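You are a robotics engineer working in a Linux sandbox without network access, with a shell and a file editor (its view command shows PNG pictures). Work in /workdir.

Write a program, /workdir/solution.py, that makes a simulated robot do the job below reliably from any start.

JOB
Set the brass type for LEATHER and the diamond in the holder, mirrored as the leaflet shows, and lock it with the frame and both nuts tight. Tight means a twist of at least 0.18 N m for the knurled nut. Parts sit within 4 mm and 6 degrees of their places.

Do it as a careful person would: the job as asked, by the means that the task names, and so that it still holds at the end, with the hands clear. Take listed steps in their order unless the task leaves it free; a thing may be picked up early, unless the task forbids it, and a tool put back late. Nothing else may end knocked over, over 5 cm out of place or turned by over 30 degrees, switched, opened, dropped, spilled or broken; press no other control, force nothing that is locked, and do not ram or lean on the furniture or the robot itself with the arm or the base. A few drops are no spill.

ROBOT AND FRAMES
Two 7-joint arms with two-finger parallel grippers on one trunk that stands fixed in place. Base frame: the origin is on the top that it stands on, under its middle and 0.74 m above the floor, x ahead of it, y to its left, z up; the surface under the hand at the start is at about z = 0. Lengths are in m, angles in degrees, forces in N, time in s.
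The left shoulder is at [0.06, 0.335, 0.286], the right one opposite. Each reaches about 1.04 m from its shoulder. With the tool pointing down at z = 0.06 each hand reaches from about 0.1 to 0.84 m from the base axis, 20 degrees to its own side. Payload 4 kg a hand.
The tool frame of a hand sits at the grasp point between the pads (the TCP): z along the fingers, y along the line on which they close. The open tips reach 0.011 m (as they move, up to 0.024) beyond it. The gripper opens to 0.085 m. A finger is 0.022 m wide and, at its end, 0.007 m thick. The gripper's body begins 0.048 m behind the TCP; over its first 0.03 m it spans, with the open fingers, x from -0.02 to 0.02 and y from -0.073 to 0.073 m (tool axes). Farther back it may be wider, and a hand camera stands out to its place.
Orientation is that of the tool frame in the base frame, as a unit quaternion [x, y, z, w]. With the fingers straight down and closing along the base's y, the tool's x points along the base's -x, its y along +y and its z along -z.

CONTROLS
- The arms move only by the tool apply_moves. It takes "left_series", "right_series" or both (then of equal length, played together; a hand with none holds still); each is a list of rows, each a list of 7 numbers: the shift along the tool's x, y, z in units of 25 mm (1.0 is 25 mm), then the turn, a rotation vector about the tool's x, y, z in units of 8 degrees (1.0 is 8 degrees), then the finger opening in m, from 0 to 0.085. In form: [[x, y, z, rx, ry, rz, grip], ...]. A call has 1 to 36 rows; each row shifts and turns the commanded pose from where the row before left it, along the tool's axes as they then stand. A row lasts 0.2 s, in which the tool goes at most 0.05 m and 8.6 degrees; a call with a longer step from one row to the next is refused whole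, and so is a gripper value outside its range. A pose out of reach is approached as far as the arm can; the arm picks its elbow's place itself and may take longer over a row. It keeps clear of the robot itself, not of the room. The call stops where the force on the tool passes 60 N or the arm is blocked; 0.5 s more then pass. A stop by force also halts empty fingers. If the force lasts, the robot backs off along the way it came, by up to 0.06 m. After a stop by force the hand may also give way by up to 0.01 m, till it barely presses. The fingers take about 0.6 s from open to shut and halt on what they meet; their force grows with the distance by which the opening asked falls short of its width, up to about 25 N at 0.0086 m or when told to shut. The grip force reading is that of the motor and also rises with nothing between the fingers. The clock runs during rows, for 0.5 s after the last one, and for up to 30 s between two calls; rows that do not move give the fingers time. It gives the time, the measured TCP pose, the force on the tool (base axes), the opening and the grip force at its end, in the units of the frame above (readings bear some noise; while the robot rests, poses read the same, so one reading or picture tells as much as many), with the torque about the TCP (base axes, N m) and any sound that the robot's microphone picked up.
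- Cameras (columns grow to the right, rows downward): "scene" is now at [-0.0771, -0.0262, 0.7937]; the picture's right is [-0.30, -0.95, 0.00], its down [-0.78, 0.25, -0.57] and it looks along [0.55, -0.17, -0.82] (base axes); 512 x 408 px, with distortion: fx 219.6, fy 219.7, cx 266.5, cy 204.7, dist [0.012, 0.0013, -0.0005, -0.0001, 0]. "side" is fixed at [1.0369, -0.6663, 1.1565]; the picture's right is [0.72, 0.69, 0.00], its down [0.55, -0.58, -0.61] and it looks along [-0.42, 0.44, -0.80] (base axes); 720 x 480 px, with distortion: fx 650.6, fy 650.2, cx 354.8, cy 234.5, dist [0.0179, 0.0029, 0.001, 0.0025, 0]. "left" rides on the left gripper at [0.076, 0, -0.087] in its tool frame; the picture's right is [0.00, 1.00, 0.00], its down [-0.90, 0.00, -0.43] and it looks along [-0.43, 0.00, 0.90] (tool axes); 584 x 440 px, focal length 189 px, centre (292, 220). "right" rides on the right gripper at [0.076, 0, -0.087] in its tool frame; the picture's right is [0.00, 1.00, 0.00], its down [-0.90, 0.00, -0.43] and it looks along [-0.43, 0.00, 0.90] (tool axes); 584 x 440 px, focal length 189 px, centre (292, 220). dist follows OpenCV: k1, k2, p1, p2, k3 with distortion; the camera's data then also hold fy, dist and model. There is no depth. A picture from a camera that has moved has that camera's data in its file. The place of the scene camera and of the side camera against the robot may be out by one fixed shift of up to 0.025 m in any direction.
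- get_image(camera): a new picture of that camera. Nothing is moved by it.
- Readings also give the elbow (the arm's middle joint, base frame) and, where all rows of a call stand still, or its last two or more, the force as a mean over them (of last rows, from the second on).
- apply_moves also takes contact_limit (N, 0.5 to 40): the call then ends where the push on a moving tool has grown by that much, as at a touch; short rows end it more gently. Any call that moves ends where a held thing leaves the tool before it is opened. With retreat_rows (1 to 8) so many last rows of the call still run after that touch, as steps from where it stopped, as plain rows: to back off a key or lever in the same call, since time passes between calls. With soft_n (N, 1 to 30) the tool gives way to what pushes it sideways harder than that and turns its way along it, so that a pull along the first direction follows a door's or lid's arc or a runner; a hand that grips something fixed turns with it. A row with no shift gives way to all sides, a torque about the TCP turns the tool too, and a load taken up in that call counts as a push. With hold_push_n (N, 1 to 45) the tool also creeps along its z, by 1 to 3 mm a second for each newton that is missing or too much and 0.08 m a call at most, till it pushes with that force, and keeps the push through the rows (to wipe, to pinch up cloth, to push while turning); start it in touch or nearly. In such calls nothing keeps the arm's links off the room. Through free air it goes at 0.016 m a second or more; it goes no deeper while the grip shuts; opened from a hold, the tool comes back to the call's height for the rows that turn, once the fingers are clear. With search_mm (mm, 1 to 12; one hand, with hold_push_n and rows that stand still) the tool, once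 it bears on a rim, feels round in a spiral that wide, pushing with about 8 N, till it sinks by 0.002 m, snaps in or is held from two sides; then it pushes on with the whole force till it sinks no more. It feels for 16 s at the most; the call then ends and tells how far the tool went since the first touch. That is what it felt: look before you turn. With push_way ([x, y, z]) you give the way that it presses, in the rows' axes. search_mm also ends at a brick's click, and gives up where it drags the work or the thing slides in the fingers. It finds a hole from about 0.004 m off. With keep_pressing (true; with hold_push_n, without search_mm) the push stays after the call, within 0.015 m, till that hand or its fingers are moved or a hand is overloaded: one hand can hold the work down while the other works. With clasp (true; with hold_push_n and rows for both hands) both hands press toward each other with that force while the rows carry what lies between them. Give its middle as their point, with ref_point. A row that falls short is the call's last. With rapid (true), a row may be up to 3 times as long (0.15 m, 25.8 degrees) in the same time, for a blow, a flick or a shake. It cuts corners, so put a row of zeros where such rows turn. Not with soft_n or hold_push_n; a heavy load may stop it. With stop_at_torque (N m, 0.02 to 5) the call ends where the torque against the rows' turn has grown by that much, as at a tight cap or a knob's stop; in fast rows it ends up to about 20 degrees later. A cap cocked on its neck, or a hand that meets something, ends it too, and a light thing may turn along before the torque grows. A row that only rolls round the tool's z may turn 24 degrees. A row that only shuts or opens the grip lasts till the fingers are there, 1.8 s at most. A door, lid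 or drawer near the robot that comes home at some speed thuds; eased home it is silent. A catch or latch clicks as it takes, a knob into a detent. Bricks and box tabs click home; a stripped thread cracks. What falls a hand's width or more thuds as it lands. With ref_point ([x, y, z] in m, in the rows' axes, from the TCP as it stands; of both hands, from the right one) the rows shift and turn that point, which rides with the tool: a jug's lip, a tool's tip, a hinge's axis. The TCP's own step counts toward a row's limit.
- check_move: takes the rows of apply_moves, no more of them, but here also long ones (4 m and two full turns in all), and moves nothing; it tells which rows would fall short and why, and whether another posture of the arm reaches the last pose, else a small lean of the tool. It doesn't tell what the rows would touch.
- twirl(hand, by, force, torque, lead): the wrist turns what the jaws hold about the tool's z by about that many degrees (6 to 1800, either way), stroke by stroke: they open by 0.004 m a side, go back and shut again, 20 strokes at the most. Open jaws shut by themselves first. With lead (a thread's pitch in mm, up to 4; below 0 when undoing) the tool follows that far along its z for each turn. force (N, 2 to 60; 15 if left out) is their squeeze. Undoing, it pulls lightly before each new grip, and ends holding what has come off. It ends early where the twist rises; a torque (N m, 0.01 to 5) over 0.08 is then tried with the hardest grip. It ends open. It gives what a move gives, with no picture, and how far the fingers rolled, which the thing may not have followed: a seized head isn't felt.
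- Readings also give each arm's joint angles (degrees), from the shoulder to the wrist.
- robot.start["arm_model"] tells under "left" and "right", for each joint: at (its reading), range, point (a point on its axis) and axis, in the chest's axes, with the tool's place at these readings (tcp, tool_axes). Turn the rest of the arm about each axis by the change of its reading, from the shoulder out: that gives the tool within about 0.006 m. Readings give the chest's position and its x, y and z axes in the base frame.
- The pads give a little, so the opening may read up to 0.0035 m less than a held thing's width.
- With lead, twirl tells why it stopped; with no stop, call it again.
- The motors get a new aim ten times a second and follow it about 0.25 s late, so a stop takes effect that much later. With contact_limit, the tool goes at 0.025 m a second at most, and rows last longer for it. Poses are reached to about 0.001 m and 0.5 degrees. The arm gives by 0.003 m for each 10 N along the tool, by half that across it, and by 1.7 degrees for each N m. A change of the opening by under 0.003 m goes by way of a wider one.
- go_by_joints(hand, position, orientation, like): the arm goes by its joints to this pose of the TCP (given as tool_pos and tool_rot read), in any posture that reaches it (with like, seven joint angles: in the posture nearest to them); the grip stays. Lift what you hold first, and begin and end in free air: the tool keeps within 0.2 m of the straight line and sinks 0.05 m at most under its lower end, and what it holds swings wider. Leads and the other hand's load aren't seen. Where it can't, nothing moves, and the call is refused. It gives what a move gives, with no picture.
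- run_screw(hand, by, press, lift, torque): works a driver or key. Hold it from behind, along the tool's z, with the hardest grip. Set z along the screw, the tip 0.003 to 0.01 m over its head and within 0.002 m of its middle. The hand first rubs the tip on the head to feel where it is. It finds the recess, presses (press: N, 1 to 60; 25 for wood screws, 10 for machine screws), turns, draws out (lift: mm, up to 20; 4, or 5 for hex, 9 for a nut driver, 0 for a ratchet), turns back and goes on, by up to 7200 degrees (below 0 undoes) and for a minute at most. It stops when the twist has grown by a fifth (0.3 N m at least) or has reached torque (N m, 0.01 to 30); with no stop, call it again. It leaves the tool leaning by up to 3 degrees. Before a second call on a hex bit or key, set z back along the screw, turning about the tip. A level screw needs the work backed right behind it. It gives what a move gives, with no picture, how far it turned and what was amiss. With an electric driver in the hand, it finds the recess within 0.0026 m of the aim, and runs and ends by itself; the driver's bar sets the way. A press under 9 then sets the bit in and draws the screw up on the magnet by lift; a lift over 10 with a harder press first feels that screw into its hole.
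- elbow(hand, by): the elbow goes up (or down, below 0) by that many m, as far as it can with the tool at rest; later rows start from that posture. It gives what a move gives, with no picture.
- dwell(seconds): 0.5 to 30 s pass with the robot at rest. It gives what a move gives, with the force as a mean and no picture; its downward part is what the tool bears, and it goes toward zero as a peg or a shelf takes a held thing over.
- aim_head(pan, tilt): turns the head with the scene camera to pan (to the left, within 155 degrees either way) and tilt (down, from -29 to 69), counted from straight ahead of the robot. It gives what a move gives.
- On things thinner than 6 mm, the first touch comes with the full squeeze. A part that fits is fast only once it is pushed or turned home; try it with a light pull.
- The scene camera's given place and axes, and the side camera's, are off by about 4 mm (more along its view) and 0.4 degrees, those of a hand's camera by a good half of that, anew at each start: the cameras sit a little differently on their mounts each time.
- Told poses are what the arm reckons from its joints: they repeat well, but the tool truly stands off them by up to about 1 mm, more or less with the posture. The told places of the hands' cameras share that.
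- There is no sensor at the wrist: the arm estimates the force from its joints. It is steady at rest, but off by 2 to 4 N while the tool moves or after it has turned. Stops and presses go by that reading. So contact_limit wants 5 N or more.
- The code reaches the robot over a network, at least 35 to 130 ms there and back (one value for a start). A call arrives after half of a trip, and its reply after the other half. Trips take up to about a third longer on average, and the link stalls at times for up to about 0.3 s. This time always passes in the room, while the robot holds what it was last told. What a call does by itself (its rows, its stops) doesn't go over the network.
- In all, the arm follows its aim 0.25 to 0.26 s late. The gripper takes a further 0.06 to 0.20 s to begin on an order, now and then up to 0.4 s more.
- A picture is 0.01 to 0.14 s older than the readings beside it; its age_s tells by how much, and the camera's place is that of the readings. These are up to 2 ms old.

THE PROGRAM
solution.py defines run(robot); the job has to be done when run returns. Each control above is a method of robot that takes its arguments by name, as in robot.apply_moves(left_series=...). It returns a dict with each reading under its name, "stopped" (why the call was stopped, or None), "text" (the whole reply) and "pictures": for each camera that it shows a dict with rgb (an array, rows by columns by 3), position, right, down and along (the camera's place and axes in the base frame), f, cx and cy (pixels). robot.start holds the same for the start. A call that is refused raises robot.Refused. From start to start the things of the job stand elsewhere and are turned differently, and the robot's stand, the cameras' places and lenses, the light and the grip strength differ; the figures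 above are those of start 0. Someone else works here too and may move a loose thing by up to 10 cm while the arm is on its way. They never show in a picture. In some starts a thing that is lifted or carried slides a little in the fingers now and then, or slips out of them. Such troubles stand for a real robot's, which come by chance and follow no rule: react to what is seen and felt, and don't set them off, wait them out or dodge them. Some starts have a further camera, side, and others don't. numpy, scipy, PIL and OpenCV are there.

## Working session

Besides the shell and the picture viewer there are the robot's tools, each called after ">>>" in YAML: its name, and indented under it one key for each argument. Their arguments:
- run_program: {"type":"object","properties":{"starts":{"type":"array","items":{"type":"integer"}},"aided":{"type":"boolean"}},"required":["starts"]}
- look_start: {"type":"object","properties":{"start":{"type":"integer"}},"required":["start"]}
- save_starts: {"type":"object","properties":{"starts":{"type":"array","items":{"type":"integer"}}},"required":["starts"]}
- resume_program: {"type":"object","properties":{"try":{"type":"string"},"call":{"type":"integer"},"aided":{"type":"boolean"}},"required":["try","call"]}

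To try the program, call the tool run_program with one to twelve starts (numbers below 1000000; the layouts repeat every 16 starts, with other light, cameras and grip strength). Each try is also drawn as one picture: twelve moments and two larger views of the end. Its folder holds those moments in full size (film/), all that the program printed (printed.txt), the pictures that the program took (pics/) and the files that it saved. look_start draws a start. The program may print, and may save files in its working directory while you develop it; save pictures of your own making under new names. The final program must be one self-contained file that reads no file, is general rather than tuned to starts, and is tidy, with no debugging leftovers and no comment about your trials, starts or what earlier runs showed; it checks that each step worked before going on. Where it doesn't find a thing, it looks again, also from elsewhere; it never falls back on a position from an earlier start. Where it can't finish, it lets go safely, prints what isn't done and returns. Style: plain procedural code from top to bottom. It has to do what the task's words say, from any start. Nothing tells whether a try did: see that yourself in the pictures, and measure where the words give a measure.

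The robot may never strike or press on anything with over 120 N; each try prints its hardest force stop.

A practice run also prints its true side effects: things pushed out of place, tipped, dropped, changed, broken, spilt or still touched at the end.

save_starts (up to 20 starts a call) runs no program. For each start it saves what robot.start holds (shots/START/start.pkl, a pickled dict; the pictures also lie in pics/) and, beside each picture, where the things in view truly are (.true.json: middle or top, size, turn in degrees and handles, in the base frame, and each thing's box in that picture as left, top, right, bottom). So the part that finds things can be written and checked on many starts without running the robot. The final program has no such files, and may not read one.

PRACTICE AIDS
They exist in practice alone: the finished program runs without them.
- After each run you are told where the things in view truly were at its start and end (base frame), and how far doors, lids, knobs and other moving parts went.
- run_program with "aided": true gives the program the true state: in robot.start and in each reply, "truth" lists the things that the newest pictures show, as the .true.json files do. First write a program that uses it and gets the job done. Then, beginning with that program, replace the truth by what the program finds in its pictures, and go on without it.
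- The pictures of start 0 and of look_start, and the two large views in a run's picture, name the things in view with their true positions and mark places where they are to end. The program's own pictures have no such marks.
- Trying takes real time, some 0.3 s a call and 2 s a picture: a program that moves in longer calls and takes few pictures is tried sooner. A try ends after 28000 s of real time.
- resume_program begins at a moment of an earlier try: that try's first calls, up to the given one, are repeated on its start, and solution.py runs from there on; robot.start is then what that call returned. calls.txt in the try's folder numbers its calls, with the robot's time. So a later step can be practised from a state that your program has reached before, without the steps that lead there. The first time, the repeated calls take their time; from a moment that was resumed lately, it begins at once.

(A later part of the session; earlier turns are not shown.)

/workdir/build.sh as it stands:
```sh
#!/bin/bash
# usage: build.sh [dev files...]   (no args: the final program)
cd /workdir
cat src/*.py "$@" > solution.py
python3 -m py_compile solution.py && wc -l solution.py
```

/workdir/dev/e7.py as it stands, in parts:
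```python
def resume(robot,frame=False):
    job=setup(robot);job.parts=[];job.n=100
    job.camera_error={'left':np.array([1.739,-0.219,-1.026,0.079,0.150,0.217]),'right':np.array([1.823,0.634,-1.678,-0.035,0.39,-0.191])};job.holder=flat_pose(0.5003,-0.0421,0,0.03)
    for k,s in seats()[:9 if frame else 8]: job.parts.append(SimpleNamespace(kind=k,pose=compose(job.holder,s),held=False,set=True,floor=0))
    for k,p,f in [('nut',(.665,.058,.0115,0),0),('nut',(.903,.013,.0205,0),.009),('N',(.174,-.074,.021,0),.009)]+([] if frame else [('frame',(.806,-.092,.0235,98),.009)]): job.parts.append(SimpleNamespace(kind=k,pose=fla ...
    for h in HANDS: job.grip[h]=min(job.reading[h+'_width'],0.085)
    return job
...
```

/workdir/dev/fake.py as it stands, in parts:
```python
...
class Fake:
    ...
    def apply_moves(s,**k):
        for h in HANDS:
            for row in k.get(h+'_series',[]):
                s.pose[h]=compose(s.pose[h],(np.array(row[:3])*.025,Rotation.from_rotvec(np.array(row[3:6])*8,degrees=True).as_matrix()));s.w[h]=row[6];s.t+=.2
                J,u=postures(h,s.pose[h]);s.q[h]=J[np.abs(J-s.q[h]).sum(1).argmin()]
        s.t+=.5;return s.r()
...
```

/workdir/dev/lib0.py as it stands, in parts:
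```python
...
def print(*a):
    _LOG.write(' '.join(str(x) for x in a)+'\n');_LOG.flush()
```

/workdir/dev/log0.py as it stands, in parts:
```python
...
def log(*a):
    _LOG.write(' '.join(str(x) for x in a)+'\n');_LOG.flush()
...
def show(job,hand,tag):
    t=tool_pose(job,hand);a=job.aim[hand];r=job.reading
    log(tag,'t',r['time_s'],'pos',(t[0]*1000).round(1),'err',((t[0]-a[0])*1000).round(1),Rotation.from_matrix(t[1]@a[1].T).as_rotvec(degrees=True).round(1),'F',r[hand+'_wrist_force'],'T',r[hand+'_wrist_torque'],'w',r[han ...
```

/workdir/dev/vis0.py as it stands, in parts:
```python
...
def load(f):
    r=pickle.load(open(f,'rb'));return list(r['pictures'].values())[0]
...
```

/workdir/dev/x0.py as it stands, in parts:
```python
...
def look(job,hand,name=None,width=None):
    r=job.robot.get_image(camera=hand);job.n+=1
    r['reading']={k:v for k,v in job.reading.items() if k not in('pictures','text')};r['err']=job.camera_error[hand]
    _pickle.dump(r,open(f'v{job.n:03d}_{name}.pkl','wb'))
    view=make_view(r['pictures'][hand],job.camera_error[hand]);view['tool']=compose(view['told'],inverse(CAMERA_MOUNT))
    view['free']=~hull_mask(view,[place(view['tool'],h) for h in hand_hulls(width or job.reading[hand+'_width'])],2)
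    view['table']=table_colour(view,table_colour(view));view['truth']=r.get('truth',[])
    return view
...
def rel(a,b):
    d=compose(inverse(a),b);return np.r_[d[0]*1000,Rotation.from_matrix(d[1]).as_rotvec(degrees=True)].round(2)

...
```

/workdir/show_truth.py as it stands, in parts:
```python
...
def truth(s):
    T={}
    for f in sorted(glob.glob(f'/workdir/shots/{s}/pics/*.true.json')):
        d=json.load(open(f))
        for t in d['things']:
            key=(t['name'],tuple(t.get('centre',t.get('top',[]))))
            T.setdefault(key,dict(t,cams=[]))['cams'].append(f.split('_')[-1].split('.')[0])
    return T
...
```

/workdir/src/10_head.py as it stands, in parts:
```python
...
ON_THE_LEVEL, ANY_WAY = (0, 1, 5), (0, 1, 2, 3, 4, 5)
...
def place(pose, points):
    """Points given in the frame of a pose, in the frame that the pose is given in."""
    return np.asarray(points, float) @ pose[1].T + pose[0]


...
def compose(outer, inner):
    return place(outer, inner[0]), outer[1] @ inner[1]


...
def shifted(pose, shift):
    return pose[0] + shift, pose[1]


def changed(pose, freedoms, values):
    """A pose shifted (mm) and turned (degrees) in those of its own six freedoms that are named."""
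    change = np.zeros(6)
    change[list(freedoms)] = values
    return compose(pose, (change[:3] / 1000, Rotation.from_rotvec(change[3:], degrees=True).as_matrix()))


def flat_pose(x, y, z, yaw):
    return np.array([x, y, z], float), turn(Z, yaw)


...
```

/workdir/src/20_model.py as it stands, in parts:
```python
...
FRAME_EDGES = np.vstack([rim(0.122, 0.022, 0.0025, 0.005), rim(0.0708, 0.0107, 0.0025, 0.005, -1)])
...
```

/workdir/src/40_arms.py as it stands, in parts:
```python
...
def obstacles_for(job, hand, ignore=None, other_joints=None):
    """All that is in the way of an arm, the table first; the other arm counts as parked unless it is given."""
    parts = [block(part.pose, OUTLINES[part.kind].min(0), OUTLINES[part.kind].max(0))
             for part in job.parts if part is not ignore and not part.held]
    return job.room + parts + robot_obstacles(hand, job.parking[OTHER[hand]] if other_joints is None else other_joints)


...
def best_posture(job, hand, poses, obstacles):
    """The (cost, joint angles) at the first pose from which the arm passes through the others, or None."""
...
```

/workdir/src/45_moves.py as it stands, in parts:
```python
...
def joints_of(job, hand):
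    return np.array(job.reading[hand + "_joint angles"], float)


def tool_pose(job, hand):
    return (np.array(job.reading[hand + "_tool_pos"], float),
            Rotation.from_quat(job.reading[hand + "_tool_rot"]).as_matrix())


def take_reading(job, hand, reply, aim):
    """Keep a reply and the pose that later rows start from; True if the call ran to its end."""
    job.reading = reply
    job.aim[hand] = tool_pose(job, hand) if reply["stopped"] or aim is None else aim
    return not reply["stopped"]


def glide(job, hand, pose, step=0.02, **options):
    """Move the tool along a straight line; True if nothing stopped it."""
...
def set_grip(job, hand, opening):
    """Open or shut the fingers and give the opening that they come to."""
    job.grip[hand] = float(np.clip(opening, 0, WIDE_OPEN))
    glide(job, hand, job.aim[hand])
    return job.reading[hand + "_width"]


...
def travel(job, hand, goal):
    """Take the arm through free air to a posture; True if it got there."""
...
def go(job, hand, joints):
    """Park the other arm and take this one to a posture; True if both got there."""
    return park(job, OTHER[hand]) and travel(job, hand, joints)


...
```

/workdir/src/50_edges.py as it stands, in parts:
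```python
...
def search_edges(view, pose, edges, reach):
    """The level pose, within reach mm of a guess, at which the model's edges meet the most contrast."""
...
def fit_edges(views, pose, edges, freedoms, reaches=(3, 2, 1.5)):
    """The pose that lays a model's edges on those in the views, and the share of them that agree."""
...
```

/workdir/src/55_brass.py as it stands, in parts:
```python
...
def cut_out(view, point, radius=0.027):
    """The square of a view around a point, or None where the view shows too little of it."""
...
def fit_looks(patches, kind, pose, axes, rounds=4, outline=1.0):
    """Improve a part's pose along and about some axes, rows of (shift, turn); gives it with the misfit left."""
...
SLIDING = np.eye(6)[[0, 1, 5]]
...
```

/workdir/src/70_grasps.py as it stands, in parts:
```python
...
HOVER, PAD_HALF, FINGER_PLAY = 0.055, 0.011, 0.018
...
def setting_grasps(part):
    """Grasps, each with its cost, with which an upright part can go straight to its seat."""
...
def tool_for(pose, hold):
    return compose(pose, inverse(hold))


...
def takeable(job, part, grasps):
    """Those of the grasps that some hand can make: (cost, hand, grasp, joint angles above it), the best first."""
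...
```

```bash
cd /workdir/dev; cat log0.py x0.py e6.py e7.py env.py fake.py t_fake.py lg.sh mm.py
```

```text
import pickle as _pickle, time as _time
np.set_printoptions(precision=4,suppress=True,linewidth=200)
_LOG=open('log.txt','w')
def log(*a):
    _LOG.write(' '.join(str(x) for x in a)+'\n');_LOG.flush()
def snap(job,cam,name):
    r=job.robot.get_image(camera=cam)
    r['reading']={k:v for k,v in job.reading.items() if k not in('pictures','text')}
    _pickle.dump(r,open(f'{name}.pkl','wb'))
    return r
def show(job,hand,tag):
    t=tool_pose(job,hand);a=job.aim[hand];r=job.reading
    log(tag,'t',r['time_s'],'pos',(t[0]*1000).round(1),'err',((t[0]-a[0])*1000).round(1),Rotation.from_matrix(t[1]@a[1].T).as_rotvec(degrees=True).round(1),'F',r[hand+'_wrist_force'],'T',r[hand+'_wrist_torque'],'w',r[hand+'_width'],r[hand+'_finger_force'],'stop',r['stopped'])
def kind_of(n):
    return n.split()[1].upper() if n.startswith('letter') else {'diamond type':'D','knurled nut':'nut','locking frame':'frame'}.get(n,n)
def look(job,hand,name=None,width=None):
    r=job.robot.get_image(camera=hand);job.n+=1
    r['reading']={k:v for k,v in job.reading.items() if k not in('pictures','text')};r['err']=job.camera_error[hand]
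    _pickle.dump(r,open(f'v{job.n:03d}_{name}.pkl','wb'))
    view=make_view(r['pictures'][hand],job.camera_error[hand]);view['tool']=compose(view['told'],inverse(CAMERA_MOUNT))
    view['free']=~hull_mask(view,[place(view['tool'],h) for h in hand_hulls(width or job.reading[hand+'_width'])],2)
    view['table']=table_colour(view,table_colour(view));view['truth']=r.get('truth',[])
    return view
def setup(robot):
    job=SimpleNamespace(robot=robot,reading=robot.start,aim={},grip={h:0.085 for h in HANDS},load={h:NO_LOAD for h in HANDS},parts=[],main='right',n=0,camera_error={'right':np.array([2.21,.71,-1.65,-0.025,.225,.04]),'left':np.zeros(6)})
    for h in HANDS: job.aim[h]=tool_pose(job,h)
    job.holder=flat_pose(0.5002,-0.0421,0,-0.24)
    job.leaflet=compose(flat_pose(0.618,0.264,0,-7),flat_pose(0,-0.0965,0,0))
    job.room=room_obstacles(job.holder,job.leaflet)+[block(flat_pose(.2,-.012,0,0),(-.11,-.095,0),(.11,.095,.009)),block(flat_pose(.83,-.085,0,98),(-.12,-.11,0),(.12,.10,.009))]
    job.parking={h:parking_posture(h,job.room) for h in HANDS}
    for t in robot.start.get('truth',[]):
        k=kind_of(t['name'])
        if k in OUTLINES: job.parts.append(SimpleNamespace(kind=k,pose=flat_pose(*t['centre'],t['yaw']),held=False,set=False,floor=min(t['foot_top_z'][0],.009)))
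    return job
def rel(a,b):
    d=compose(inverse(a),b);return np.r_[d[0]*1000,Rotation.from_matrix(d[1]).as_rotvec(degrees=True)].round(2)

def calibrate(job,hand):
    views=[];set_grip(job,hand,WIDE_OPEN);job.camera_error[hand]=np.zeros(6)
    for yaw,along in ((90,0.06),(90,-0.06),(0,0.05),(-90,0)):
        choices=[]
        for skew in (0,-20,20):
            R=job.holder[1]@tool_down(yaw+skew)
            choices.append((abs(skew)/20,(place(job.holder,(along,0,0.185))-R@(CAMERA_MOUNT[0]-0.015*X),R)))
        if go_to_best(job,hand,choices): views.append(look(job,hand,'cal'))
    h,e,q=fit_camera(views,job.holder);log('calib',hand,len(views),rel(job.holder,h),e,q,job.reading['time_s'])
    job.camera_error[hand]=e;return h
def in_hand(view,part,hold):
    pose=compose(view['tool'],hold);patch=cut_out(view,pose[0]);A=view['tool'][1].T
    axes=np.zeros((4,6));axes[:3,:3]=A;axes[3,3:]=A[1]
    pose=fit_looks([patch],part.kind,pose,axes,rounds=6)
    return compose(inverse(view['tool']),pose),badness([patch],part.kind,pose)
def pick(job,part,tag):
    for attempt in range(3):
        cost,H,g,q=takeable(job,part,setting_grasps(part))[0]
        go(job,H,q);set_grip(job,H,g.opening)
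        v=look(job,H,tag+'_hover')
        t=min([t for t in v['truth'] if kind_of(t['name'])==part.kind],key=lambda t:np.linalg.norm(t['centre']-part.pose[0]))
        if np.linalg.norm(t['centre']-part.pose[0])<0.004: break
        part.pose=flat_pose(*t['centre'],t['yaw']);part.floor=t['foot_top_z'][0];log('moved')
    T=job.aim[H];glide(job,H,shifted(T,-0.06*T[1][:,0]));v2=look(job,H,tag+'_top')
    old=part.pose;part.pose=fit_looks([cut_out(v,old[0]),cut_out(v2,old[0])],part.kind,old,SLIDING[:2] if part.kind=='nut' else SLIDING,rounds=6);log(tag,'seen',rel(old,part.pose),'hold',rel(flat_pose(0,0,0,0),g.hold))
    T=tool_for(part.pose,g.hold);glide(job,H,shifted(T,0.04*Z));glide(job,H,shifted(T,0.02*Z));glide(job,H,T,step=0.005,contact_limit=8);show(job,H,'at')
    set_grip(job,H,0);show(job,H,'shut');part.held=True
    v=look(job,H,tag+'_shut',g.width);h0=compose(inverse(v['tool']),part.pose);h,b=in_hand(v,part,g.hold);log('hold by pre-fit',rel(g.hold,h0),'seen',rel(g.hold,h),b)
    glide(job,H,shifted(T,0.07*Z));v=look(job,H,tag+'_lifted',g.width);h,b=in_hand(v,part,g.hold);log('lifted',rel(g.hold,h),b)
    return H,g
def run(robot):
    job=setup(robot);calibrate(job,'left');calibrate(job,'right')
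    for i,(kind,seat) in enumerate(seats()[:8]):
        part=[p for p in job.parts if p.kind==kind and not p.set][0];tag=f'{kind}{i}'
        H,g=pick(job,part,tag)
        goal=compose(job.holder,seat);T=tool_for(goal,g.hold)
        q=best_posture(job,H,[shifted(T,HOVER*Z),T],obstacles_for(job,H))[1];travel(job,H,q)
        back=-0.003*job.holder[1][:,0]
        glide(job,H,shifted(T,back+0.03*Z));v=look(job,H,tag+'_high',g.width);h,b=in_hand(v,part,g.hold);log('high',rel(g.hold,h),b)
        glide(job,H,shifted(T,back+0.010*Z),step=0.005,contact_limit=6);glide(job,H,shifted(T,0.010*Z),step=0.003,contact_limit=6);show(job,H,'over')
        v=look(job,H,tag+'_over',g.width);h,b=in_hand(v,part,g.hold)
        v['free']&=~hull_mask(v,[place(compose(v['tool'],h),OUTLINES[kind])]+[place(p.pose,OUTLINES[p.kind]) for p in job.parts if p.set],2)
        hs,share=fit_edges([v],job.holder,HOLDER_EDGES,ON_THE_LEVEL);log('over',rel(g.hold,h),b,'holder',rel(job.holder,hs),share,'part in holder',rel(compose(hs,seat),compose(v['tool'],h)))
        dy=local(goal,compose(hs,seat)[0])[1]-local(g.hold,h[0])[1]
        T=shifted(T,dy*job.holder[1][:,1])
        ok=glide(job,H,shifted(T,-0.003*Z),step=0.002,contact_limit=6);show(job,H,f'down dy {dy*1000:.2f}');log('depth',(tool_pose(job,H)[0]-T[0])*1000)
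        v=look(job,H,tag+'_in',g.width)
        set_grip(job,H,g.width+0.008);glide(job,H,shifted(T,HOVER*Z));part.held=False;part.set=True;part.pose=goal
        v=look(job,H,tag+'_after');log('truth',[(t['centre'],t['yaw'],t['tilt']) for t in v['truth'] if abs(t['centre'][1]+.042)<.01 and abs(t['centre'][0]-.5)<.08][-1:])
    log('end',job.reading['time_s'])
def resume(robot,frame=False):
    job=setup(robot);job.parts=[];job.n=100
    job.camera_error={'left':np.array([1.739,-0.219,-1.026,0.079,0.150,0.217]),'right':np.array([1.823,0.634,-1.678,-0.035,0.39,-0.191])};job.holder=flat_pose(0.5003,-0.0421,0,0.03)
    for k,s in seats()[:9 if frame else 8]: job.parts.append(SimpleNamespace(kind=k,pose=compose(job.holder,s),held=False,set=True,floor=0))
    for k,p,f in [('nut',(.665,.058,.0115,0),0),('nut',(.903,.013,.0205,0),.009),('N',(.174,-.074,.021,0),.009)]+([] if frame else [('frame',(.806,-.092,.0235,98),.009)]): job.parts.append(SimpleNamespace(kind=k,pose=flat_pose(*p),held=False,set=False,floor=f))
    for h in HANDS: job.grip[h]=min(job.reading[h+'_width'],0.085)
    return job
def run(robot):
    job=resume(robot);part=job.parts[-1]
    ch=takeable(job,part,setting_grasps(part));log([(round(c[0],1),c[1],rel(flat_pose(0,0,0,0),inverse(c[2].hold))) for c in ch])
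    cost,H,g,q=ch[0]
    go(job,H,q);set_grip(job,H,g.opening)
    v=look(job,H,'f_hover');old=part.pose;p=search_edges(v,old,FRAME_EDGES,6);p,share=fit_edges([v],p,FRAME_EDGES,ON_THE_LEVEL);log('frame',rel(old,p),share,rel(p,fit_edges([v],p,FRAME_EDGES,ANY_WAY)[0]))
    part.pose=p;T=tool_for(p,g.hold);glide(job,H,shifted(T,0.02*Z));glide(job,H,T,step=0.005,contact_limit=8);show(job,H,'at')
    v=look(job,H,'f_at');p2,share=fit_edges([v],p,FRAME_EDGES,ON_THE_LEVEL);log('frame at',rel(p,p2),share)
    set_grip(job,H,0);show(job,H,'shut');part.held=True
    def inhand(name,hold):
        v=look(job,H,name);p,share=fit_edges([v],compose(v['tool'],hold),FRAME_EDGES,ANY_WAY,(6,4,3,2,1.5));h=compose(inverse(v['tool']),p);log(name,rel(g.hold,h),share,[(t['centre'],t['yaw'],t['tilt']) for t in v['truth'] if 'locking' in t['name']],p[0]);return v,h
    v,h=inhand('f_shut',g.hold)
    glide(job,H,shifted(T,0.06*Z),step=0.01);show(job,H,'lift');v,h=inhand('f_lift',h)
    job.load[H]=np.c_[place(h,np.outer(np.linspace(-.105,.105,9),X)),[0.026]*9]
    opts=[]
    for flip in (0,180):
        seat=flat_pose(0,0,0.0335,flip);T=tool_for(compose(job.holder,seat),h);b=best_posture(job,H,[shifted(T,0.07*Z),T],obstacles_for(job,H));log(flip,b,hand_gaps(T,hand_balls(.044),obstacles_for(job,H)))
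        if b: opts.append((b[0],b[1],seat))
    _,q,seat=min(opts,key=lambda o:o[0]);log(travel(job,H,q));v,h=inhand('f_high',h)
    T=tool_for(compose(job.holder,seat),h)
    glide(job,H,shifted(T,0.05*Z-0.065*job.holder[1][:,1]));v,h=inhand('f_aside',h)
    v['free']&=~hull_mask(v,[place(compose(v['tool'],h),OUTLINES['frame'])]+[place(p.pose,OUTLINES[p.kind]) for p in job.parts if p.set],2)
    hs,share=fit_edges([v],job.holder,HOLDER_EDGES,ON_THE_LEVEL);log('holder',rel(job.holder,hs),share)
    T=tool_for(compose(hs,seat),h);glide(job,H,shifted(T,0.05*Z));glide(job,H,shifted(T,0.022*Z),step=0.01);v,h=inhand('f_over',h)
    v['free']&=~hull_mask(v,[place(compose(v['tool'],h),OUTLINES['frame'])],2)
    hs2,share=fit_edges([v],hs,HOLDER_EDGES,ON_THE_LEVEL);log('holder over',rel(hs,hs2),share)
    T=tool_for(compose(hs,seat),h)
    glide(job,H,shifted(T,0.021*Z),step=0.01);show(job,H,'over')
    glide(job,H,shifted(T,-0.002*Z),step=0.002,contact_limit=7);show(job,H,'down');log('depth',(tool_pose(job,H)[0]-T[0])*1000)
    v,h=inhand('f_in',h)
    if tool_pose(job,H)[0][2]-T[0][2]<0.006:
        set_grip(job,H,0.056);glide(job,H,shifted(T,0.07*Z));v=look(job,H,'f_after');log([(t['centre'],t['yaw'],t['tilt']) for t in v['truth'] if 'locking' in t['name']])
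    job.reading=robot.dwell(seconds=0.5)
import sys,glob,pickle,os,time
sys.path.insert(0,'/workdir');sys.path.insert(0,'/workdir/dev')
from PIL import Image
for _f in sorted(glob.glob('/workdir/src/*.py')): exec(compile(open(_f).read(),_f,'exec'))
np.set_printoptions(precision=3,suppress=True,linewidth=170)
def pic(f):
    r=pickle.load(open(f,'rb'));return list(r['pictures'].values())[0]
def start_views(s):
    st=pickle.load(open(f'/workdir/shots/{s}/start.pkl','rb'));V={}
    for k,p in st['pictures'].items():
        v=make_view(p)
        if k in HANDS:
            tool=np.array(st[k+'_tool_pos']),Rotation.from_quat(st[k+'_tool_rot']).as_matrix()
            v['free']=~hull_mask(v,[place(tool,c) for c in hand_hulls(0.085)],7)
        v['table']=table_colour(v,table_colour(v));V[k]=v
    return st,V
def save(im,f='/tmp/m0.png'): Image.fromarray(np.clip(im,0,255).astype(np.uint8)).save(f)
def grid(ims,n):
    ims=list(ims)+[np.zeros_like(ims[0])]*(-len(ims)%n)
    return np.vstack([np.hstack(ims[i:i+n]) for i in range(0,len(ims),n)])
ERR0=np.array([2.21,.71,-1.65,-0.025,.225,.04])
def ortho(v,pose,w,h,res):
    u=(np.arange(w)-(w-1)/2)*res;t=-(np.arange(h)-(h-1)/2)*res
    P=place(pose,np.stack(np.meshgrid(u,t,[0.]),-1)[:,:,0]);uv=project(v,P).astype(np.float32)
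    return cv2.remap(v['rgb'],uv[...,0],uv[...,1],cv2.INTER_CUBIC)

def hview(f,err=np.zeros(6),w=0.085):
    r=pickle.load(open(f,'rb'));k,p=list(r['pictures'].items())[0];v=make_view(p,err)
    if 'reading' in r: w=r['reading'][k+'_width'];v['reading']=r['reading']
    v['tool']=compose(v['told'],inverse(CAMERA_MOUNT))
    v['free']=~hull_mask(v,[place(v['tool'],c) for c in hand_hulls(w)],6 if not np.any(err) else 2)
    v['table']=table_colour(v,table_colour(v));return v
def dots(v,pix,k=2,im=None,col=(255,0,0)):
    if im is None: im=cv2.resize(v['rgb'],None,fx=k,fy=k,interpolation=cv2.INTER_CUBIC)
    for u,w in (np.asarray(pix).reshape(-1,2)+.5)*k:
        if 0<=u<im.shape[1] and 0<=w<im.shape[0]: im[int(w),int(u)]=col
    return im
def rview(f,width=None):
    r=pickle.load(open(f,'rb'));k,p=list(r['pictures'].items())[0];v=make_view(p,r['err']);v['reading']=r['reading'];v['truth']=r.get('truth');v['hand']=k
    v['tool']=compose(v['told'],inverse(CAMERA_MOUNT))
    v['free']=~hull_mask(v,[place(v['tool'],c) for c in hand_hulls(width or r['reading'][k+'_width'])],2)
    v['table']=table_colour(v,table_colour(v));return v
def crop(v,x0=252,x1=332,y0=215,y1=305,k=3): return cv2.resize(v['rgb'][y0:y1,x0:x1][::-1,::-1],None,fx=k,fy=k,interpolation=cv2.INTER_CUBIC)
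from env import *
from show_truth import truth
class Fake:
    class Refused(Exception): pass
    def __init__(s,n):
        s.start=pickle.load(open(f'/workdir/shots/{n}/start.pkl','rb'));s.start['truth']=list(truth(n).values())
        s.q={h:np.array(s.start[h+'_joint angles'],float) for h in HANDS};s.w={h:.085 for h in HANDS};s.t=0;s.pose={h:arm_pose(h,s.q[h])[2] for h in HANDS}
    def r(s):
        d=dict(stopped=None,text='',time_s=round(s.t,1),pictures={})
        for h in HANDS:
            p=s.pose[h]
            d.update({h+'_tool_pos':p[0],h+'_tool_rot':Rotation.from_matrix(p[1]).as_quat(),h+'_joint angles':s.q[h].round(1),h+'_width':s.w[h],h+'_wrist_force':[0,0,0],h+'_wrist_torque':[0,0,0],h+'_finger_force':0})
        return d
    def go_by_joints(s,hand,position,orientation,like):
        s.t+=0.8+np.abs(s.q[hand]-like).max()/20;s.q[hand]=np.array(like);s.pose[hand]=arm_pose(hand,s.q[hand])[2];return s.r()
    def apply_moves(s,**k):
        for h in HANDS:
            for row in k.get(h+'_series',[]):
                s.pose[h]=compose(s.pose[h],(np.array(row[:3])*.025,Rotation.from_rotvec(np.array(row[3:6])*8,degrees=True).as_matrix()));s.w[h]=row[6];s.t+=.2
                J,u=postures(h,s.pose[h]);s.q[h]=J[np.abs(J-s.q[h]).sum(1).argmin()]
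        s.t+=.5;return s.r()
    def dwell(s,seconds): return s.r()
    def get_image(s,camera): return dict(pictures={})
import os,sys;os.makedirs('/tmp/fk',exist_ok=True)
src=open('/workdir/solution.py').read()
from fake import Fake,time
os.chdir('/tmp/fk');G={};exec(compile(src,'solution.py','exec'),G)
t=time.time();G['run'](Fake(int(sys.argv[1])));print('cpu',time.time()-t)
#!/bin/bash
sed 's/  */ /g; s/np.float64//g; s/array//g; s/\([0-9]\.[0-9][0-9][0-9][0-9]\)[0-9]*/\1/g; s/stop stopped in row.*/STOP/' "$1" | cut -c1-${2:-230}
import sys,glob,pickle
from PIL import Image
d=sys.argv[1];fs=[sorted(glob.glob(f'/workdir/runs/{d}/v*{n}*.pkl'))[0] for n in sys.argv[2:]];n=3 if len(fs)>4 else 2
W=Image.new('RGB',(500*n,380*((len(fs)+n-1)//n)))
for i,f in enumerate(fs): W.paste(Image.fromarray(list(pickle.load(open(f,'rb'))['pictures'].values())[0]['rgb'][:380,42:542]).rotate(180),((i%n)*500,(i//n)*380))
W.save('/tmp/m0.png')
```

View /workdir/start0/pics/000_side.png

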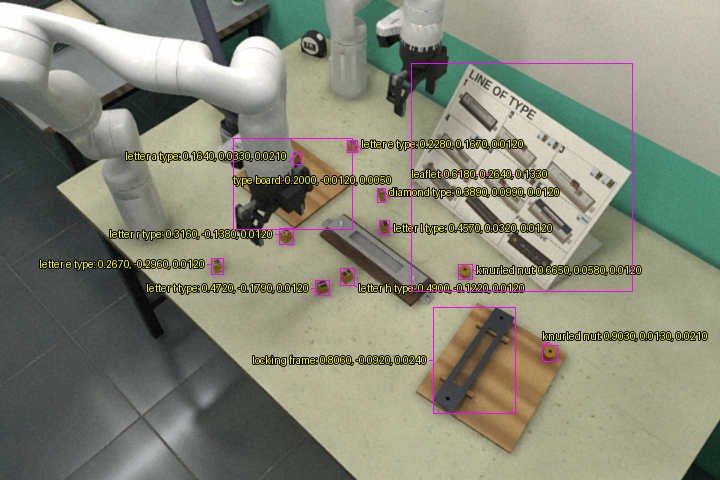

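```bash
cd /workdir; ls runs/011_start0; bash dev/lg.sh runs/011_start0/log.txt 200 | tail -24; cat show_truth.py; python3 -c "
import json,glob
for s in range(16):
    f=sorted(glob.glob(f'shots/{s}/pics/*.png'));print(s,[x.split('_')[-1][:-4] for x in f])"
```

```text
calls.txt
film
film.png
log.txt
pics
printed.txt
solution.py
v101_f_hover.pkl
v102_f_at.pkl
v103_f_shut.pkl
v104_f_lift.pkl
v105_f_high.pkl
v106_f_aside.pkl
v107_f_over.pkl
v108_f_in.pkl
[((8.6), 'left', ([ 9.6 , 0.56, 16.71, -2.12, -129.94, 4.54])), ((9.0), 'left', ([ 9.59, 1.12, 16.54, -4.23, -129.74, 9.07])), ((9.2), 'left', ([ 8.38, 1.3 , 17.63, -3.7 , -137.72, 9.63]))]
frame [ 1.58 -0.75 0. 0. 0. -0.15] 0.9545 [-2.65 0.21 0.68 -0.59 -1.87 0.25]
at t 288.6 pos [804.6 -80.6 39.9] err [-0.1 0.3 -0.3] [-0.2 -0. -0.1] F [-1.2, -0.2, -0.9] T [0.05, -0.34, 0.16] w 0.062 0.1 stop None
frame at [-0.35 -0.23 0. 0. 0. 0.02] 0.9
shut t 290.3 pos [804.5 -80.6 40.2] err [-0.2 0.3 -0. ] [-0.2 0.1 -0.2] F [-0.4, 0.4, -2.0] T [-0.15, -0.38, 0.11] w 0.044 24.5 stop None
f_shut [-1.76 -0.78 -0.5 -0.05 -0.38 0.24] 1.0 [([0.807, -0.092, 0.024], 98.0, 0)] [ 0.8084 -0.0921 0.0223]
lift t 292.4 pos [804.6 -80.8 101. ] err [-0.1 0.1 0.8] [-0.1 0.1 -0. ] F [-1.0, 1.6, -3.4] T [-0.23, -0.27, 0.06] w 0.044 25.0 stop None
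f_lift [ 0.71 -0.53 -3.56 -0.18 2.22 0.53] 0.8367 [([0.807, -0.092, 0.084], 98.0, 0)] [ 0.8077 -0.09 0.0802]
0 None -0.0009
180 ((1.1727), ([ 62.4729, 41.3356, 0. , 107.8433, -96.5261, -42.7042, 48.4605])) -0.0009
True
f_high [ 5.98 -0.74 1.51 8.48 3.96 -1.12] 0.8918 [([0.503, -0.043, 0.107], 180.0, 2)] [ 0.496 -0.0427 0.1083]
f_aside [ 0.71 -0.87 -4.37 0.26 2.7 0.22] 0.8775 [([0.508, -0.108, 0.081], -178.0, 9)] [ 0.5057 -0.1072 0.076 ]
holder [-0.46 5.98 0. 0. 0. -2.49] 0.4
f_over [ 4.55 -0.92 11.32 0.97 -3.2 -0.62] 0.56 [([0.503, -0.037, 0.06], 178.0, 3)] [ 0.4976 -0.0361 0.0712]
holder over [-0.02 -5.63 0. 0. 0. 2.54] 0.4
over t 306.4 pos [494.9 -38.7 67.2] err [ 0.4 -1.2 7.6] [-0.4 -0.8 -0. ] F [-1.1, 4.0, 8.4] T [-0.19, -0.28, -0.39] w 0.044 24.7 stop None
down t 307.9 pos [494.7 -38.4 65.6] err [0. 0. 0.] [0. 0. 0.] F [0.3, -2.0, -1.0] T [0.13, 0.24, 0.24] w 0.044 24.8 STOP
depth [ 0.2483 -0.8876 27.0307]
f_in [ 5.86 -0.5 14.96 1.17 -7.23 -0.81] 0.5918 [([0.507, -0.038, 0.052], 179.0, 0)] [ 0.4991 -0.0382 0.0636]
import json,sys,glob,pickle
def truth(s):
    T={}
    for f in sorted(glob.glob(f'/workdir/shots/{s}/pics/*.true.json')):
        d=json.load(open(f))
        for t in d['things']:
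            key=(t['name'],tuple(t.get('centre',t.get('top',[]))))
            T.setdefault(key,dict(t,cams=[]))['cams'].append(f.split('_')[-1].split('.')[0])
    return T
if __name__=='__main__':
  for s in sys.argv[1:]:
    print('== start',s)
    st=pickle.load(open(f'shots/{s}/start.pkl','rb'))
    print(st['left_tool_pos'],st['right_tool_pos'],st['head pan, tilt'],list(st['pictures']))
    for k,t in sorted(truth(s).items()):
        print({a:b for a,b in t.items() if a not in('box','cams')})
0 ['left', 'right', 'scene', 'side']
1 ['left', 'right', 'scene', 'side']
2 ['left', 'right', 'scene', 'side']
3 ['left', 'right', 'scene', 'side']
4 ['left', 'right', 'scene', 'side']
5 ['left', 'right', 'scene', 'side']
6 ['left', 'right', 'scene', 'side']
7 ['left', 'right', 'scene', 'side']
8 ['left', 'right', 'scene', 'side']
9 ['left', 'right', 'scene', 'side']
10 ['left', 'right', 'scene', 'side']
11 ['left', 'right', 'scene', 'side']
12 ['left', 'right', 'scene', 'side']
13 ['left', 'right', 'scene', 'side']
14 ['left', 'right', 'scene', 'side']
15 ['left', 'right', 'scene', 'side']
```

```bash
cd /workdir
sed -n '1,/return job/p' dev/e7.py > dev/r0.py
cat > dev/e8.py <<'E'
def ftruth(job,H,name):
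    v=look(job,H,name);return [(t['centre'],t['yaw'],t['tilt']) for t in v['truth'] if 'locking' in t['name']]
def run(robot):
    job=resume(robot);part=job.parts[-1]
    cost,H,g,q=takeable(job,part,setting_grasps(part))[0]
    go(job,H,q);set_grip(job,H,g.opening)
    v=look(job,H,'f_hover');old=part.pose;p=search_edges(v,old,FRAME_EDGES,6);p,share=fit_edges([v],p,FRAME_EDGES,ON_THE_LEVEL);log('frame',rel(old,p),share)
    part.pose=p;T=tool_for(p,g.hold);glide(job,H,shifted(T,0.02*Z));glide(job,H,T,step=0.005,contact_limit=8);show(job,H,'at')
    set_grip(job,H,0);show(job,H,'shut');part.held=True
    glide(job,H,shifted(T,0.06*Z),step=0.01);h=g.hold
    job.load[H]=np.c_[place(h,np.outer(np.linspace(-.105,.105,9),X)),[0.026]*9]
    seat=flat_pose(0,0,0.0335,180);T=tool_for(compose(job.holder,seat),h);b=best_posture(job,H,[shifted(T,0.07*Z),T],obstacles_for(job,H))
    log(travel(job,H,b[1]));log(ftruth(job,H,'f_high'))
    for k,(dx,dy,dyaw) in enumerate([(0,0,0),(1.5,0,0),(0,1.5,0),(-1.5,0,0),(0,0,0.8),(2,-2,1)]):
        T=tool_for(compose(job.holder,changed(seat,ON_THE_LEVEL,(dx,dy,dyaw))),h);log('---',dx,dy,dyaw)
        glide(job,H,shifted(T,0.024*Z),step=0.01);log(ftruth(job,H,f'f_over{k}'))
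        glide(job,H,shifted(T,0.003*Z),step=0.002,contact_limit=6);show(job,H,'down');d=(tool_pose(job,H)[0]-T[0])*1000;log('depth',d,ftruth(job,H,f'f_down{k}'))
        if d[2]>6:
            r=robot.apply_moves(**{H+'_series':[[0,0,0,0,0,0,0]]*2},hold_push_n=10,search_mm=4,push_way=(-job.aim[H][1][2]).tolist());take_reading(job,H,r,None)
            log([l for l in r['text'].split('\n') if not l.startswith(('left','right','chest','head','time'))][:3])
            show(job,H,'search');d=(tool_pose(job,H)[0]-T[0])*1000;log('depth',d,ftruth(job,H,f'f_search{k}'))
        A=job.aim[H];glide(job,H,(np.r_[A[0][:2],T[0][2]+0.026],A[1]),step=0.004);show(job,H,'up')
E
./build.sh dev/log0.py dev/x0.py dev/r0.py dev/e8.py
```

```text
995 solution.py
```

>>> resume_program:
  try: "010_start0"
  call: 211
  aided: true

```text
start 0: the program ran to its end; ended at 342 s after 51 calls; force stops 0; side effects: ty frame is still touched; picture: runs/012_start0/film.png
truly, at the start (base frame, m): letter l type middle [0.457, 0.032, 0.012], turned -116.0 degrees; letter e type middle [0.267, -0.296, 0.012], turned -114.0 degrees; letter a type middle [0.164, 0.033, 0.021], turned -6.0 degrees; letter t type middle [0.472, -0.179, 0.012], turned 156.0 degrees; letter h type middle [0.49, -0.122, 0.012], turned -7.0 degrees; letter e type middle [0.228, 0.167, 0.012], turned -50.0 degrees; letter r type middle [0.316, -0.138, 0.012], turned -178.0 degrees; diamond type middle [0.389, 0.099, 0.012], turned 61.0 degrees; locking frame middle [0.806, -0.092, 0.024], turned 98.0 degrees; knurled nut middle [0.665, 0.058, 0.012], turned 111.0 degrees; knurled nut middle [0.903, 0.013, 0.021], turned 6.0 degrees; leaflet middle [0.618, 0.264, 0.133], turned -7.0 degrees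; type board middle [0.2, -0.012, 0.005], turned 0.0 degrees; letter n type middle [0.174, -0.074, 0.021], turned -2.0 degrees
truly, at the end (base frame, m): letter l type middle [0.562, -0.042, 0.036], turned 0.0 degrees; letter e type middle [0.547, -0.042, 0.036], turned 0.0 degrees; letter a type middle [0.529, -0.042, 0.036], turned 0.0 degrees; letter t type middle [0.51, -0.042, 0.036], turned 0.0 degrees; letter h type middle [0.491, -0.042, 0.036], turned 0.0 degrees; letter e type middle [0.474, -0.041, 0.036], turned 0.0 degrees; letter r type middle [0.455, -0.041, 0.036], turned 0.0 degrees; diamond type middle [0.438, -0.042, 0.036], turned 0.0 degrees; locking frame middle [0.499, -0.04, 0.056], turned -180.0 degrees; knurled nut middle [0.665, 0.058, 0.012], turned 111.0 degrees; knurled nut middle [0.903, 0.013, 0.021], turned 6.0 degrees; type board middle [0.2, -0.012, 0.005], turned 0.0 degrees; letter n type middle [0.174, -0.074, 0.021], turned -2.0 degrees; leaflet middle [0.618, 0.264, 0.133], turned -7.0 degrees; frame rest middle [0.846, -0.086, 0.011], turned 8.0 degrees; letter f type middle [0.122, -0.012, 0.021], turned 5.0 degrees
```

```bash
cd /workdir; bash dev/lg.sh runs/012_start0/log.txt 260
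```

```text
frame [ 1.51 -0.54 0. 0. 0. -0.11] 0.9772
at t 288.6 pos [804.5 -81.1 40.4] err [ 0. -0.1 0.2] [ 0.1 -0. -0. ] F [-0.6, -1.0, 1.1] T [0.3, -0.36, 0.07] w 0.062 0.0 stop None
shut t 290.2 pos [804.6 -81.1 40.7] err [ 0.1 -0.1 0.5] [-0. -0.3 0.1] F [-0.9, -0.2, -0.1] T [0.13, -0.33, 0.11] w 0.044 24.3 stop None
True
[([0.502, -0.041, 0.103], -180.0, 0)]
--- 0 0 0
[([0.501, -0.042, 0.058], -180.0, 0)]
down t 303.7 pos [490.3 -42.7 67.9] err [0. 0. 0.] [0. 0. 0.] F [-1.0, 2.0, -2.4] T [-0.1, 0.01, -0.06] w 0.044 25.0 STOP
depth [-0.4049 -0.0333 17.6912] [([0.501, -0.042, 0.051], -180.0, 0)]
['the left tool went since the first touch: [0.0, -0.0016, -0.0014]', 'stopped in row 2 (left hand): the held thing left the tool; the commanded pose is now the measured one']
search t 306.1 pos [490.3 -43.9 54.2] err [0. 0. 0.] [0. 0. 0.] F [-1.4, 0.8, -1.1] T [-0.22, -0.14, 0.17] w 0.0453 24.8 STOP
depth [-0.4049 -1.2333 3.9912] [([0.501, -0.043, 0.037], 180.0, 0)]
up t 307.9 pos [490.5 -43.7 75.1] err [ 0.2 0.2 -1.1] [0.1 0.1 0.2] F [-0.7, 1.2, -2.4] T [-0.1, 0.18, -0.01] w 0.044 24.0 stop None
--- 1.5 0 0
[([0.5, -0.042, 0.054], 180.0, 5)]
down t 311.4 pos [489.5 -42.3 55.8] err [0.3 0.4 2.6] [-0.2 -0.2 -0. ] F [1.2, -1.8, 1.7] T [0.07, 0.01, 0.14] w 0.044 24.3 stop None
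depth [0.2951 0.3675 5.5912] [([0.5, -0.042, 0.036], 180.0, 4)]
up t 313.2 pos [488.6 -42.1 75.9] err [-0.6 0.6 -0.3] [ 0.2 0.2 -0.1] F [-0.9, -1.7, -3.2] T [0.1, -0.01, 0.01] w 0.044 24.3 stop None
--- 0 1.5 0
[([0.5, -0.043, 0.054], -180.0, 5)]
down t 317.2 pos [489.9 -43.3 55.8] err [0. 0. 0.] [0. 0. 0.] F [1.3, 1.5, -2.9] T [-0.15, -0.04, 0.04] w 0.044 24.3 STOP
depth [-0.8057 0.8667 5.5912] [([0.5, -0.043, 0.036], -180.0, 4)]
up t 319.0 pos [489.6 -43.7 76.1] err [-0.3 -0.4 -0.1] [0. 0.1 0. ] F [1.9, 2.7, -3.1] T [-0.21, 0.12, -0.23] w 0.044 24.3 stop None
--- -1.5 0 0
[([0.502, -0.042, 0.054], -180.0, 5)]
down t 321.3 pos [491.8 -43.2 71.4] err [0. 0. 0.] [0. 0. 0.] F [0.3, -0.5, -1.4] T [-0.02, -0.02, 0.03] w 0.044 24.6 STOP
depth [-0.4049 -0.5341 21.1912] [([0.502, -0.042, 0.052], -180.0, 5)]
['the left tool went since the first touch: [-0.002, 0.0015, -0.016]', 'stopped in row 2 (left hand): it sank and bears again, or is held from two sides; the commanded pose is now the measured one']
search t 325.6 pos [490.3 -41.7 55.3] err [0. 0. 0.] [0. 0. 0.] F [-0.6, -1.0, -1.0] T [0.1, 0.09, 0.01] w 0.044 24.5 STOP
depth [-1.9049 0.9659 5.0912] [([0.501, -0.041, 0.036], -180.0, 3)]
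up t 327.4 pos [490.5 -42.5 76.3] err [ 0.2 -0.8 0.1] [0.1 0.1 0.2] F [0.6, 0.5, -3.5] T [-0.18, -0.08, -0.07] w 0.044 23.8 stop None
--- 0 0 0.8
[([0.501, -0.042, 0.055], -179.0, 4)]
down t 329.7 pos [490.9 -43. 71. ] err [0. 0. 0.] [0. 0. 0.] F [-1.3, -2.9, -1.7] T [0.19, 0.17, 0.27] w 0.044 25.0 STOP
depth [ 0.1863 -0.1994 20.7912] [([0.501, -0.042, 0.051], -179.0, 4)]
['the left tool went since the first touch: [-0.0003, -0.0011, -0.0172]', 'stopped in row 2 (left hand): the held thing left the tool; the commanded pose is now the measured one']
search t 333.1 pos [490.5 -43.9 53.7] err [0. 0. 0.] [0. 0. 0.] F [-0.1, 0.3, 1.6] T [0.06, 0.33, -0.03] w 0.0453 24.9 STOP
depth [-0.2137 -1.0994 3.4912] [([0.501, -0.043, 0.035], 180.0, 0)]
up t 335.5 pos [490.2 -43.2 75.7] err [-0.3 0.7 -0.5] [ 0.3 0. -0. ] F [-0.1, -1.1, -1.9] T [0.27, 0.32, 0.13] w 0.044 24.5 stop None
--- 2 -2 1
[([0.499, -0.04, 0.053], -179.0, 3)]
down t 338.0 pos [488.6 -40.9 70.3] err [0. 0. 0.] [0. 0. 0.] F [-1.7, -0.1, 0.7] T [0.15, -0.1, -0.07] w 0.044 24.5 STOP
depth [-0.1152 -0.0649 20.0912] [([0.499, -0.04, 0.05], -179.0, 3)]
['the left tool went since the first touch: [-0.0002, -0.0002, -0.0072]', 'stopped in row 2 (left hand): it sank and bears again, or is held from two sides; the commanded pose is now the measured one']
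search t 340.6 pos [488.5 -41.3 62.8] err [0. 0. 0.] [0. 0. 0.] F [-0.3, 1.4, 1.3] T [-0.09, 0.01, -0.27] w 0.044 24.9 STOP
depth [-0.2152 -0.4649 12.5912] [([0.499, -0.041, 0.044], -180.0, 4)]
up t 342.0 pos [488.5 -41. 75.1] err [ 0. 0.3 -1.1] [-0. 0.3 0. ] F [1.8, -1.7, -3.4] T [0.07, 0.29, 0.13] w 0.044 24.0 stop None
```

```bash
cd /workdir
sed -n '222,236p' runs/012_start0/calls.txt | cut -c1-170; python3 - <<'E'
from show_truth import truth
import numpy as np
for s in range(16):
    T=truth(s)
    print(s,' '.join(f"{k[0].replace('letter ','').replace(' type','').replace('knurled ','').replace('locking ','')[:5]}({t['centre'][0]*100:.0f},{t['centre'][1]*100:.0f}{'!' if t.get('tilt',0)>5 and 'leaf' not in k[0] else ''})" for k,t in sorted(T.items()) if 'centre' in t and k[0] not in('leaflet','frame rest','letter f type','letter n type')))
E
```

```text
222 297.6 s go_by_joints
223 300.3 s go_by_joints
224 300.4 s get_image
225 301.9 s apply_moves
226 302.0 s get_image
227 303.7 s apply_moves
228 303.7 s get_image
229 306.1 s apply_moves
230 306.1 s get_image
231 307.9 s apply_moves
232 308.6 s apply_moves
233 308.7 s get_image
234 311.4 s apply_moves
235 311.5 s get_image
236 313.2 s apply_moves
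0 diamo(39,10) nut(66,6) nut(90,1) a(16,3) e(23,17) e(27,-30) h(49,-12) l(46,3) r(32,-14) t(47,-18) frame(81,-9) type (20,-1)
1 diamo(42,7) nut(79,-2) nut(95,-11) a(55,5) e(13,-10) e(52,-19) h(35,-11) l(30,-1) r(55,-13) t(12,10) frame(74,4) type (20,-5)
2 diamo(51,12) nut(56,16) nut(56,8) a(18,21) e(18,3) e(41,10) h(22,13) l(1,-12) r(9,3) t(16,-20) frame(80,-8) type (19,-2)
3 diamo(5,-12) nut(59,18) nut(66,-17) a(24,-20) e(34,5) e(46,11) h(26,16) l(30,-21) r(44,-16) t(11,8) frame(79,-0) type (20,-1)
4 diamo(24,19) nut(52,-23) nut(80,-11) a(55,3) e(19,-17) e(50,10) h(46,10) l(28,-13!) r(22,-24) t(13,5) frame(80,3) type (20,-1)
5 diamo(4,-9) nut(59,-21) nut(87,8) a(10,5) e(16,-22) e(58,-16) h(38,6) l(34,-0!) r(9,-13) t(47,6) frame(74,-9) type (20,-1)
6 diamo(19,-15) nut(54,-18) nut(57,-30) a(30,8) e(28,-26) e(33,-33) h(43,-12) l(41,-0) r(50,-12) t(-4,-12) frame(56,-51) type (22,4)
7 diamo(40,4) nut(61,-14) nut(64,10) a(15,12!) e(20,3) e(47,6) h(39,-26) l(24,-19) r(32,24) t(50,-14) frame(80,-8) type (21,0)
8 diamo(20,-22) nut(68,-26) nut(72,-45) a(14,-24) e(26,11) e(33,-7) h(10,-17) l(3,-18) r(14,12) t(39,-10) frame(57,-47)
9 diamo(48,10) nut(70,-5!) nut(89,-24!) a(19,12) e(38,-13) e(44,5) h(10,-13) l(33,-7!) r(48,-16) t(36,9) frame(80,-6) type (20,-5)
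10 diamo(30,32) nut(8,-8) nut(11,13) a(51,50) e(47,63) e(74,45) h(53,21) l(45,16) r(38,43) t(60,24) frame(26,4) type (66,43)
11 diamo(28,-12!) nut(66,14) nut(91,-6) a(10,11!) e(49,13) e(60,14) h(8,-24) l(58,4) r(27,21) t(36,-11) frame(81,-1) type (19,-1)
12 diamo(8,-23) nut(63,7) nut(94,-3) a(49,7) e(19,24) e(46,-13) h(39,8) l(21,4) r(40,-15) t(44,9) frame(80,-4)
13 diamo(25,-18) nut(49,8) nut(62,-15) a(23,18) e(10,7) e(41,4) h(30,7) l(35,7) r(17,-14) t(39,-15) frame(76,-2) type (20,-1)
14 diamo(46,8) nut(56,-13) nut(62,-18) a(39,10) e(16,2) e(21,-22) h(30,-1) l(21,15) r(51,9) t(37,4) frame(77,4) type (20,-1)
15 diamo(36,-8) nut(53,-39) nut(75,-55) a(53,-18) e(2,10) e(41,13) h(15,-16) l(46,-4) r(32,6) t(36,-34) frame(61,-38) type (20,-1)
```

```bash
cd /workdir; cat > dev/e9.py <<'E'
def ntruth(job,H,name,w=None):
    v=look(job,H,name,w);return v,[(t['name'][:5],t['centre'],t['yaw'],t['tilt']) for t in v['truth'] if ('nut' in t['name'] or 'locking' in t['name']) and np.linalg.norm(t['centre'][:2]-job.aim[H][0][:2])<0.12]
def txt(r): return [l for l in r['text'].split('\n') if not l.startswith(('left','right','chest','head','time'))][:4]
def run(robot):
    job=resume(robot,True);job.grip['left']=0
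    set_grip(job,'left',0.056);glide(job,'left',shifted(job.aim['left'],0.08*Z));log(ntruth(job,'left','f_after')[1])
    part=[p for p in job.parts if p.kind=='nut'][0]
    cost,H,g,q=takeable(job,part,setting_grasps(part))[0];log(H,cost,rel(flat_pose(0,0,0,0),g.hold))
    go(job,H,q);set_grip(job,H,g.opening)
    v=look(job,H,'n_hover');T=job.aim[H];glide(job,H,shifted(T,-0.06*T[1][:,0]));v2=look(job,H,'n_top')
    old=part.pose;part.pose=fit_looks([cut_out(v,old[0]),cut_out(v2,old[0])],part.kind,old,SLIDING[:2],rounds=6);log('seen',rel(old,part.pose))
    T=tool_for(part.pose,g.hold);glide(job,H,shifted(T,0.04*Z));glide(job,H,shifted(T,0.02*Z));glide(job,H,T,step=0.005,contact_limit=8);show(job,H,'at')
    set_grip(job,H,0);show(job,H,'shut');part.held=True;log(ntruth(job,H,'n_shut')[1])
    glide(job,H,shifted(T,0.08*Z));log(ntruth(job,H,'n_lift')[1])
    goal=compose(job.holder,flat_pose(0.1055,0,0.0475,0));opts=[]
    for yaw in range(0,360,30):
        T=tool_for(compose(goal,flat_pose(0,0,0,yaw)),g.hold);b=best_posture(job,H,[shifted(T,HOVER*Z),T],obstacles_for(job,H))
        if b: opts.append((b[0]+abs(b[1][6])/20,b[1],T))
    _,q,T=min(opts,key=lambda o:o[0]);log(q,travel(job,H,q));log(ntruth(job,H,'n_high')[1])
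    glide(job,H,shifted(T,0.020*Z),step=0.01);log(ntruth(job,H,'n_over')[1]);show(job,H,'over')
    glide(job,H,shifted(T,0.004*Z),step=0.002,contact_limit=6);show(job,H,'down');log('depth',(tool_pose(job,H)[0]-T[0])*1000,ntruth(job,H,'n_down')[1])
    for k,by in enumerate((360,720,720,1800)):
        r=robot.twirl(hand=H,by=by,lead=1.0,torque=0.25);take_reading(job,H,r,None);log(txt(r));show(job,H,f'twirl {by}');log('depth',(tool_pose(job,H)[0]-T[0])*1000,joints_of(job,H),ntruth(job,H,f'n_tw{k}')[1])
E
./build.sh dev/log0.py dev/x0.py dev/r0.py dev/e9.py
```

```text
996 solution.py
```

>>> resume_program:
  try: "012_start0"
  call: 229
  aided: true

```text
start 0: the program ran to its end; ended at 522 s after 30 calls; force stops 0; side effects: none; picture: runs/013_start0/film.png
truly, at the start (base frame, m): letter l type middle [0.457, 0.032, 0.012], turned -116.0 degrees; letter e type middle [0.267, -0.296, 0.012], turned -114.0 degrees; letter a type middle [0.164, 0.033, 0.021], turned -6.0 degrees; letter t type middle [0.472, -0.179, 0.012], turned 156.0 degrees; letter h type middle [0.49, -0.122, 0.012], turned -7.0 degrees; letter e type middle [0.228, 0.167, 0.012], turned -50.0 degrees; letter r type middle [0.316, -0.138, 0.012], turned -178.0 degrees; diamond type middle [0.389, 0.099, 0.012], turned 61.0 degrees; locking frame middle [0.806, -0.092, 0.024], turned 98.0 degrees; knurled nut middle [0.665, 0.058, 0.012], turned 111.0 degrees; knurled nut middle [0.903, 0.013, 0.021], turned 6.0 degrees; leaflet middle [0.618, 0.264, 0.133], turned -7.0 degrees; type board middle [0.2, -0.012, 0.005], turned 0.0 degrees; letter n type middle [0.174, -0.074, 0.021], turned -2.0 degrees
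truly, at the end (base frame, m): letter l type middle [0.562, -0.042, 0.036], turned 0.0 degrees; letter e type middle [0.547, -0.043, 0.036], turned 0.0 degrees; letter a type middle [0.529, -0.042, 0.036], turned 0.0 degrees; letter t type middle [0.509, -0.042, 0.036], turned 0.0 degrees; letter h type middle [0.491, -0.042, 0.036], turned 0.0 degrees; letter e type middle [0.474, -0.042, 0.036], turned 0.0 degrees; letter r type middle [0.455, -0.042, 0.036], turned 0.0 degrees; diamond type middle [0.437, -0.042, 0.036], turned 0.0 degrees; locking frame middle [0.501, -0.043, 0.035], turned -180.0 degrees; knurled nut middle [0.605, -0.042, 0.048], turned 30.0 degrees; knurled nut middle [0.903, 0.013, 0.021], turned 6.0 degrees; frame rest middle [0.846, -0.086, 0.011], turned 8.0 degrees; leaflet middle [0.618, 0.264, 0.133], turned -7.0 degrees; type board middle [0.2, -0.012, 0.005], turned 0.0 degrees; letter n type middle [0.174, -0.074, 0.021], turned -2.0 degrees
```

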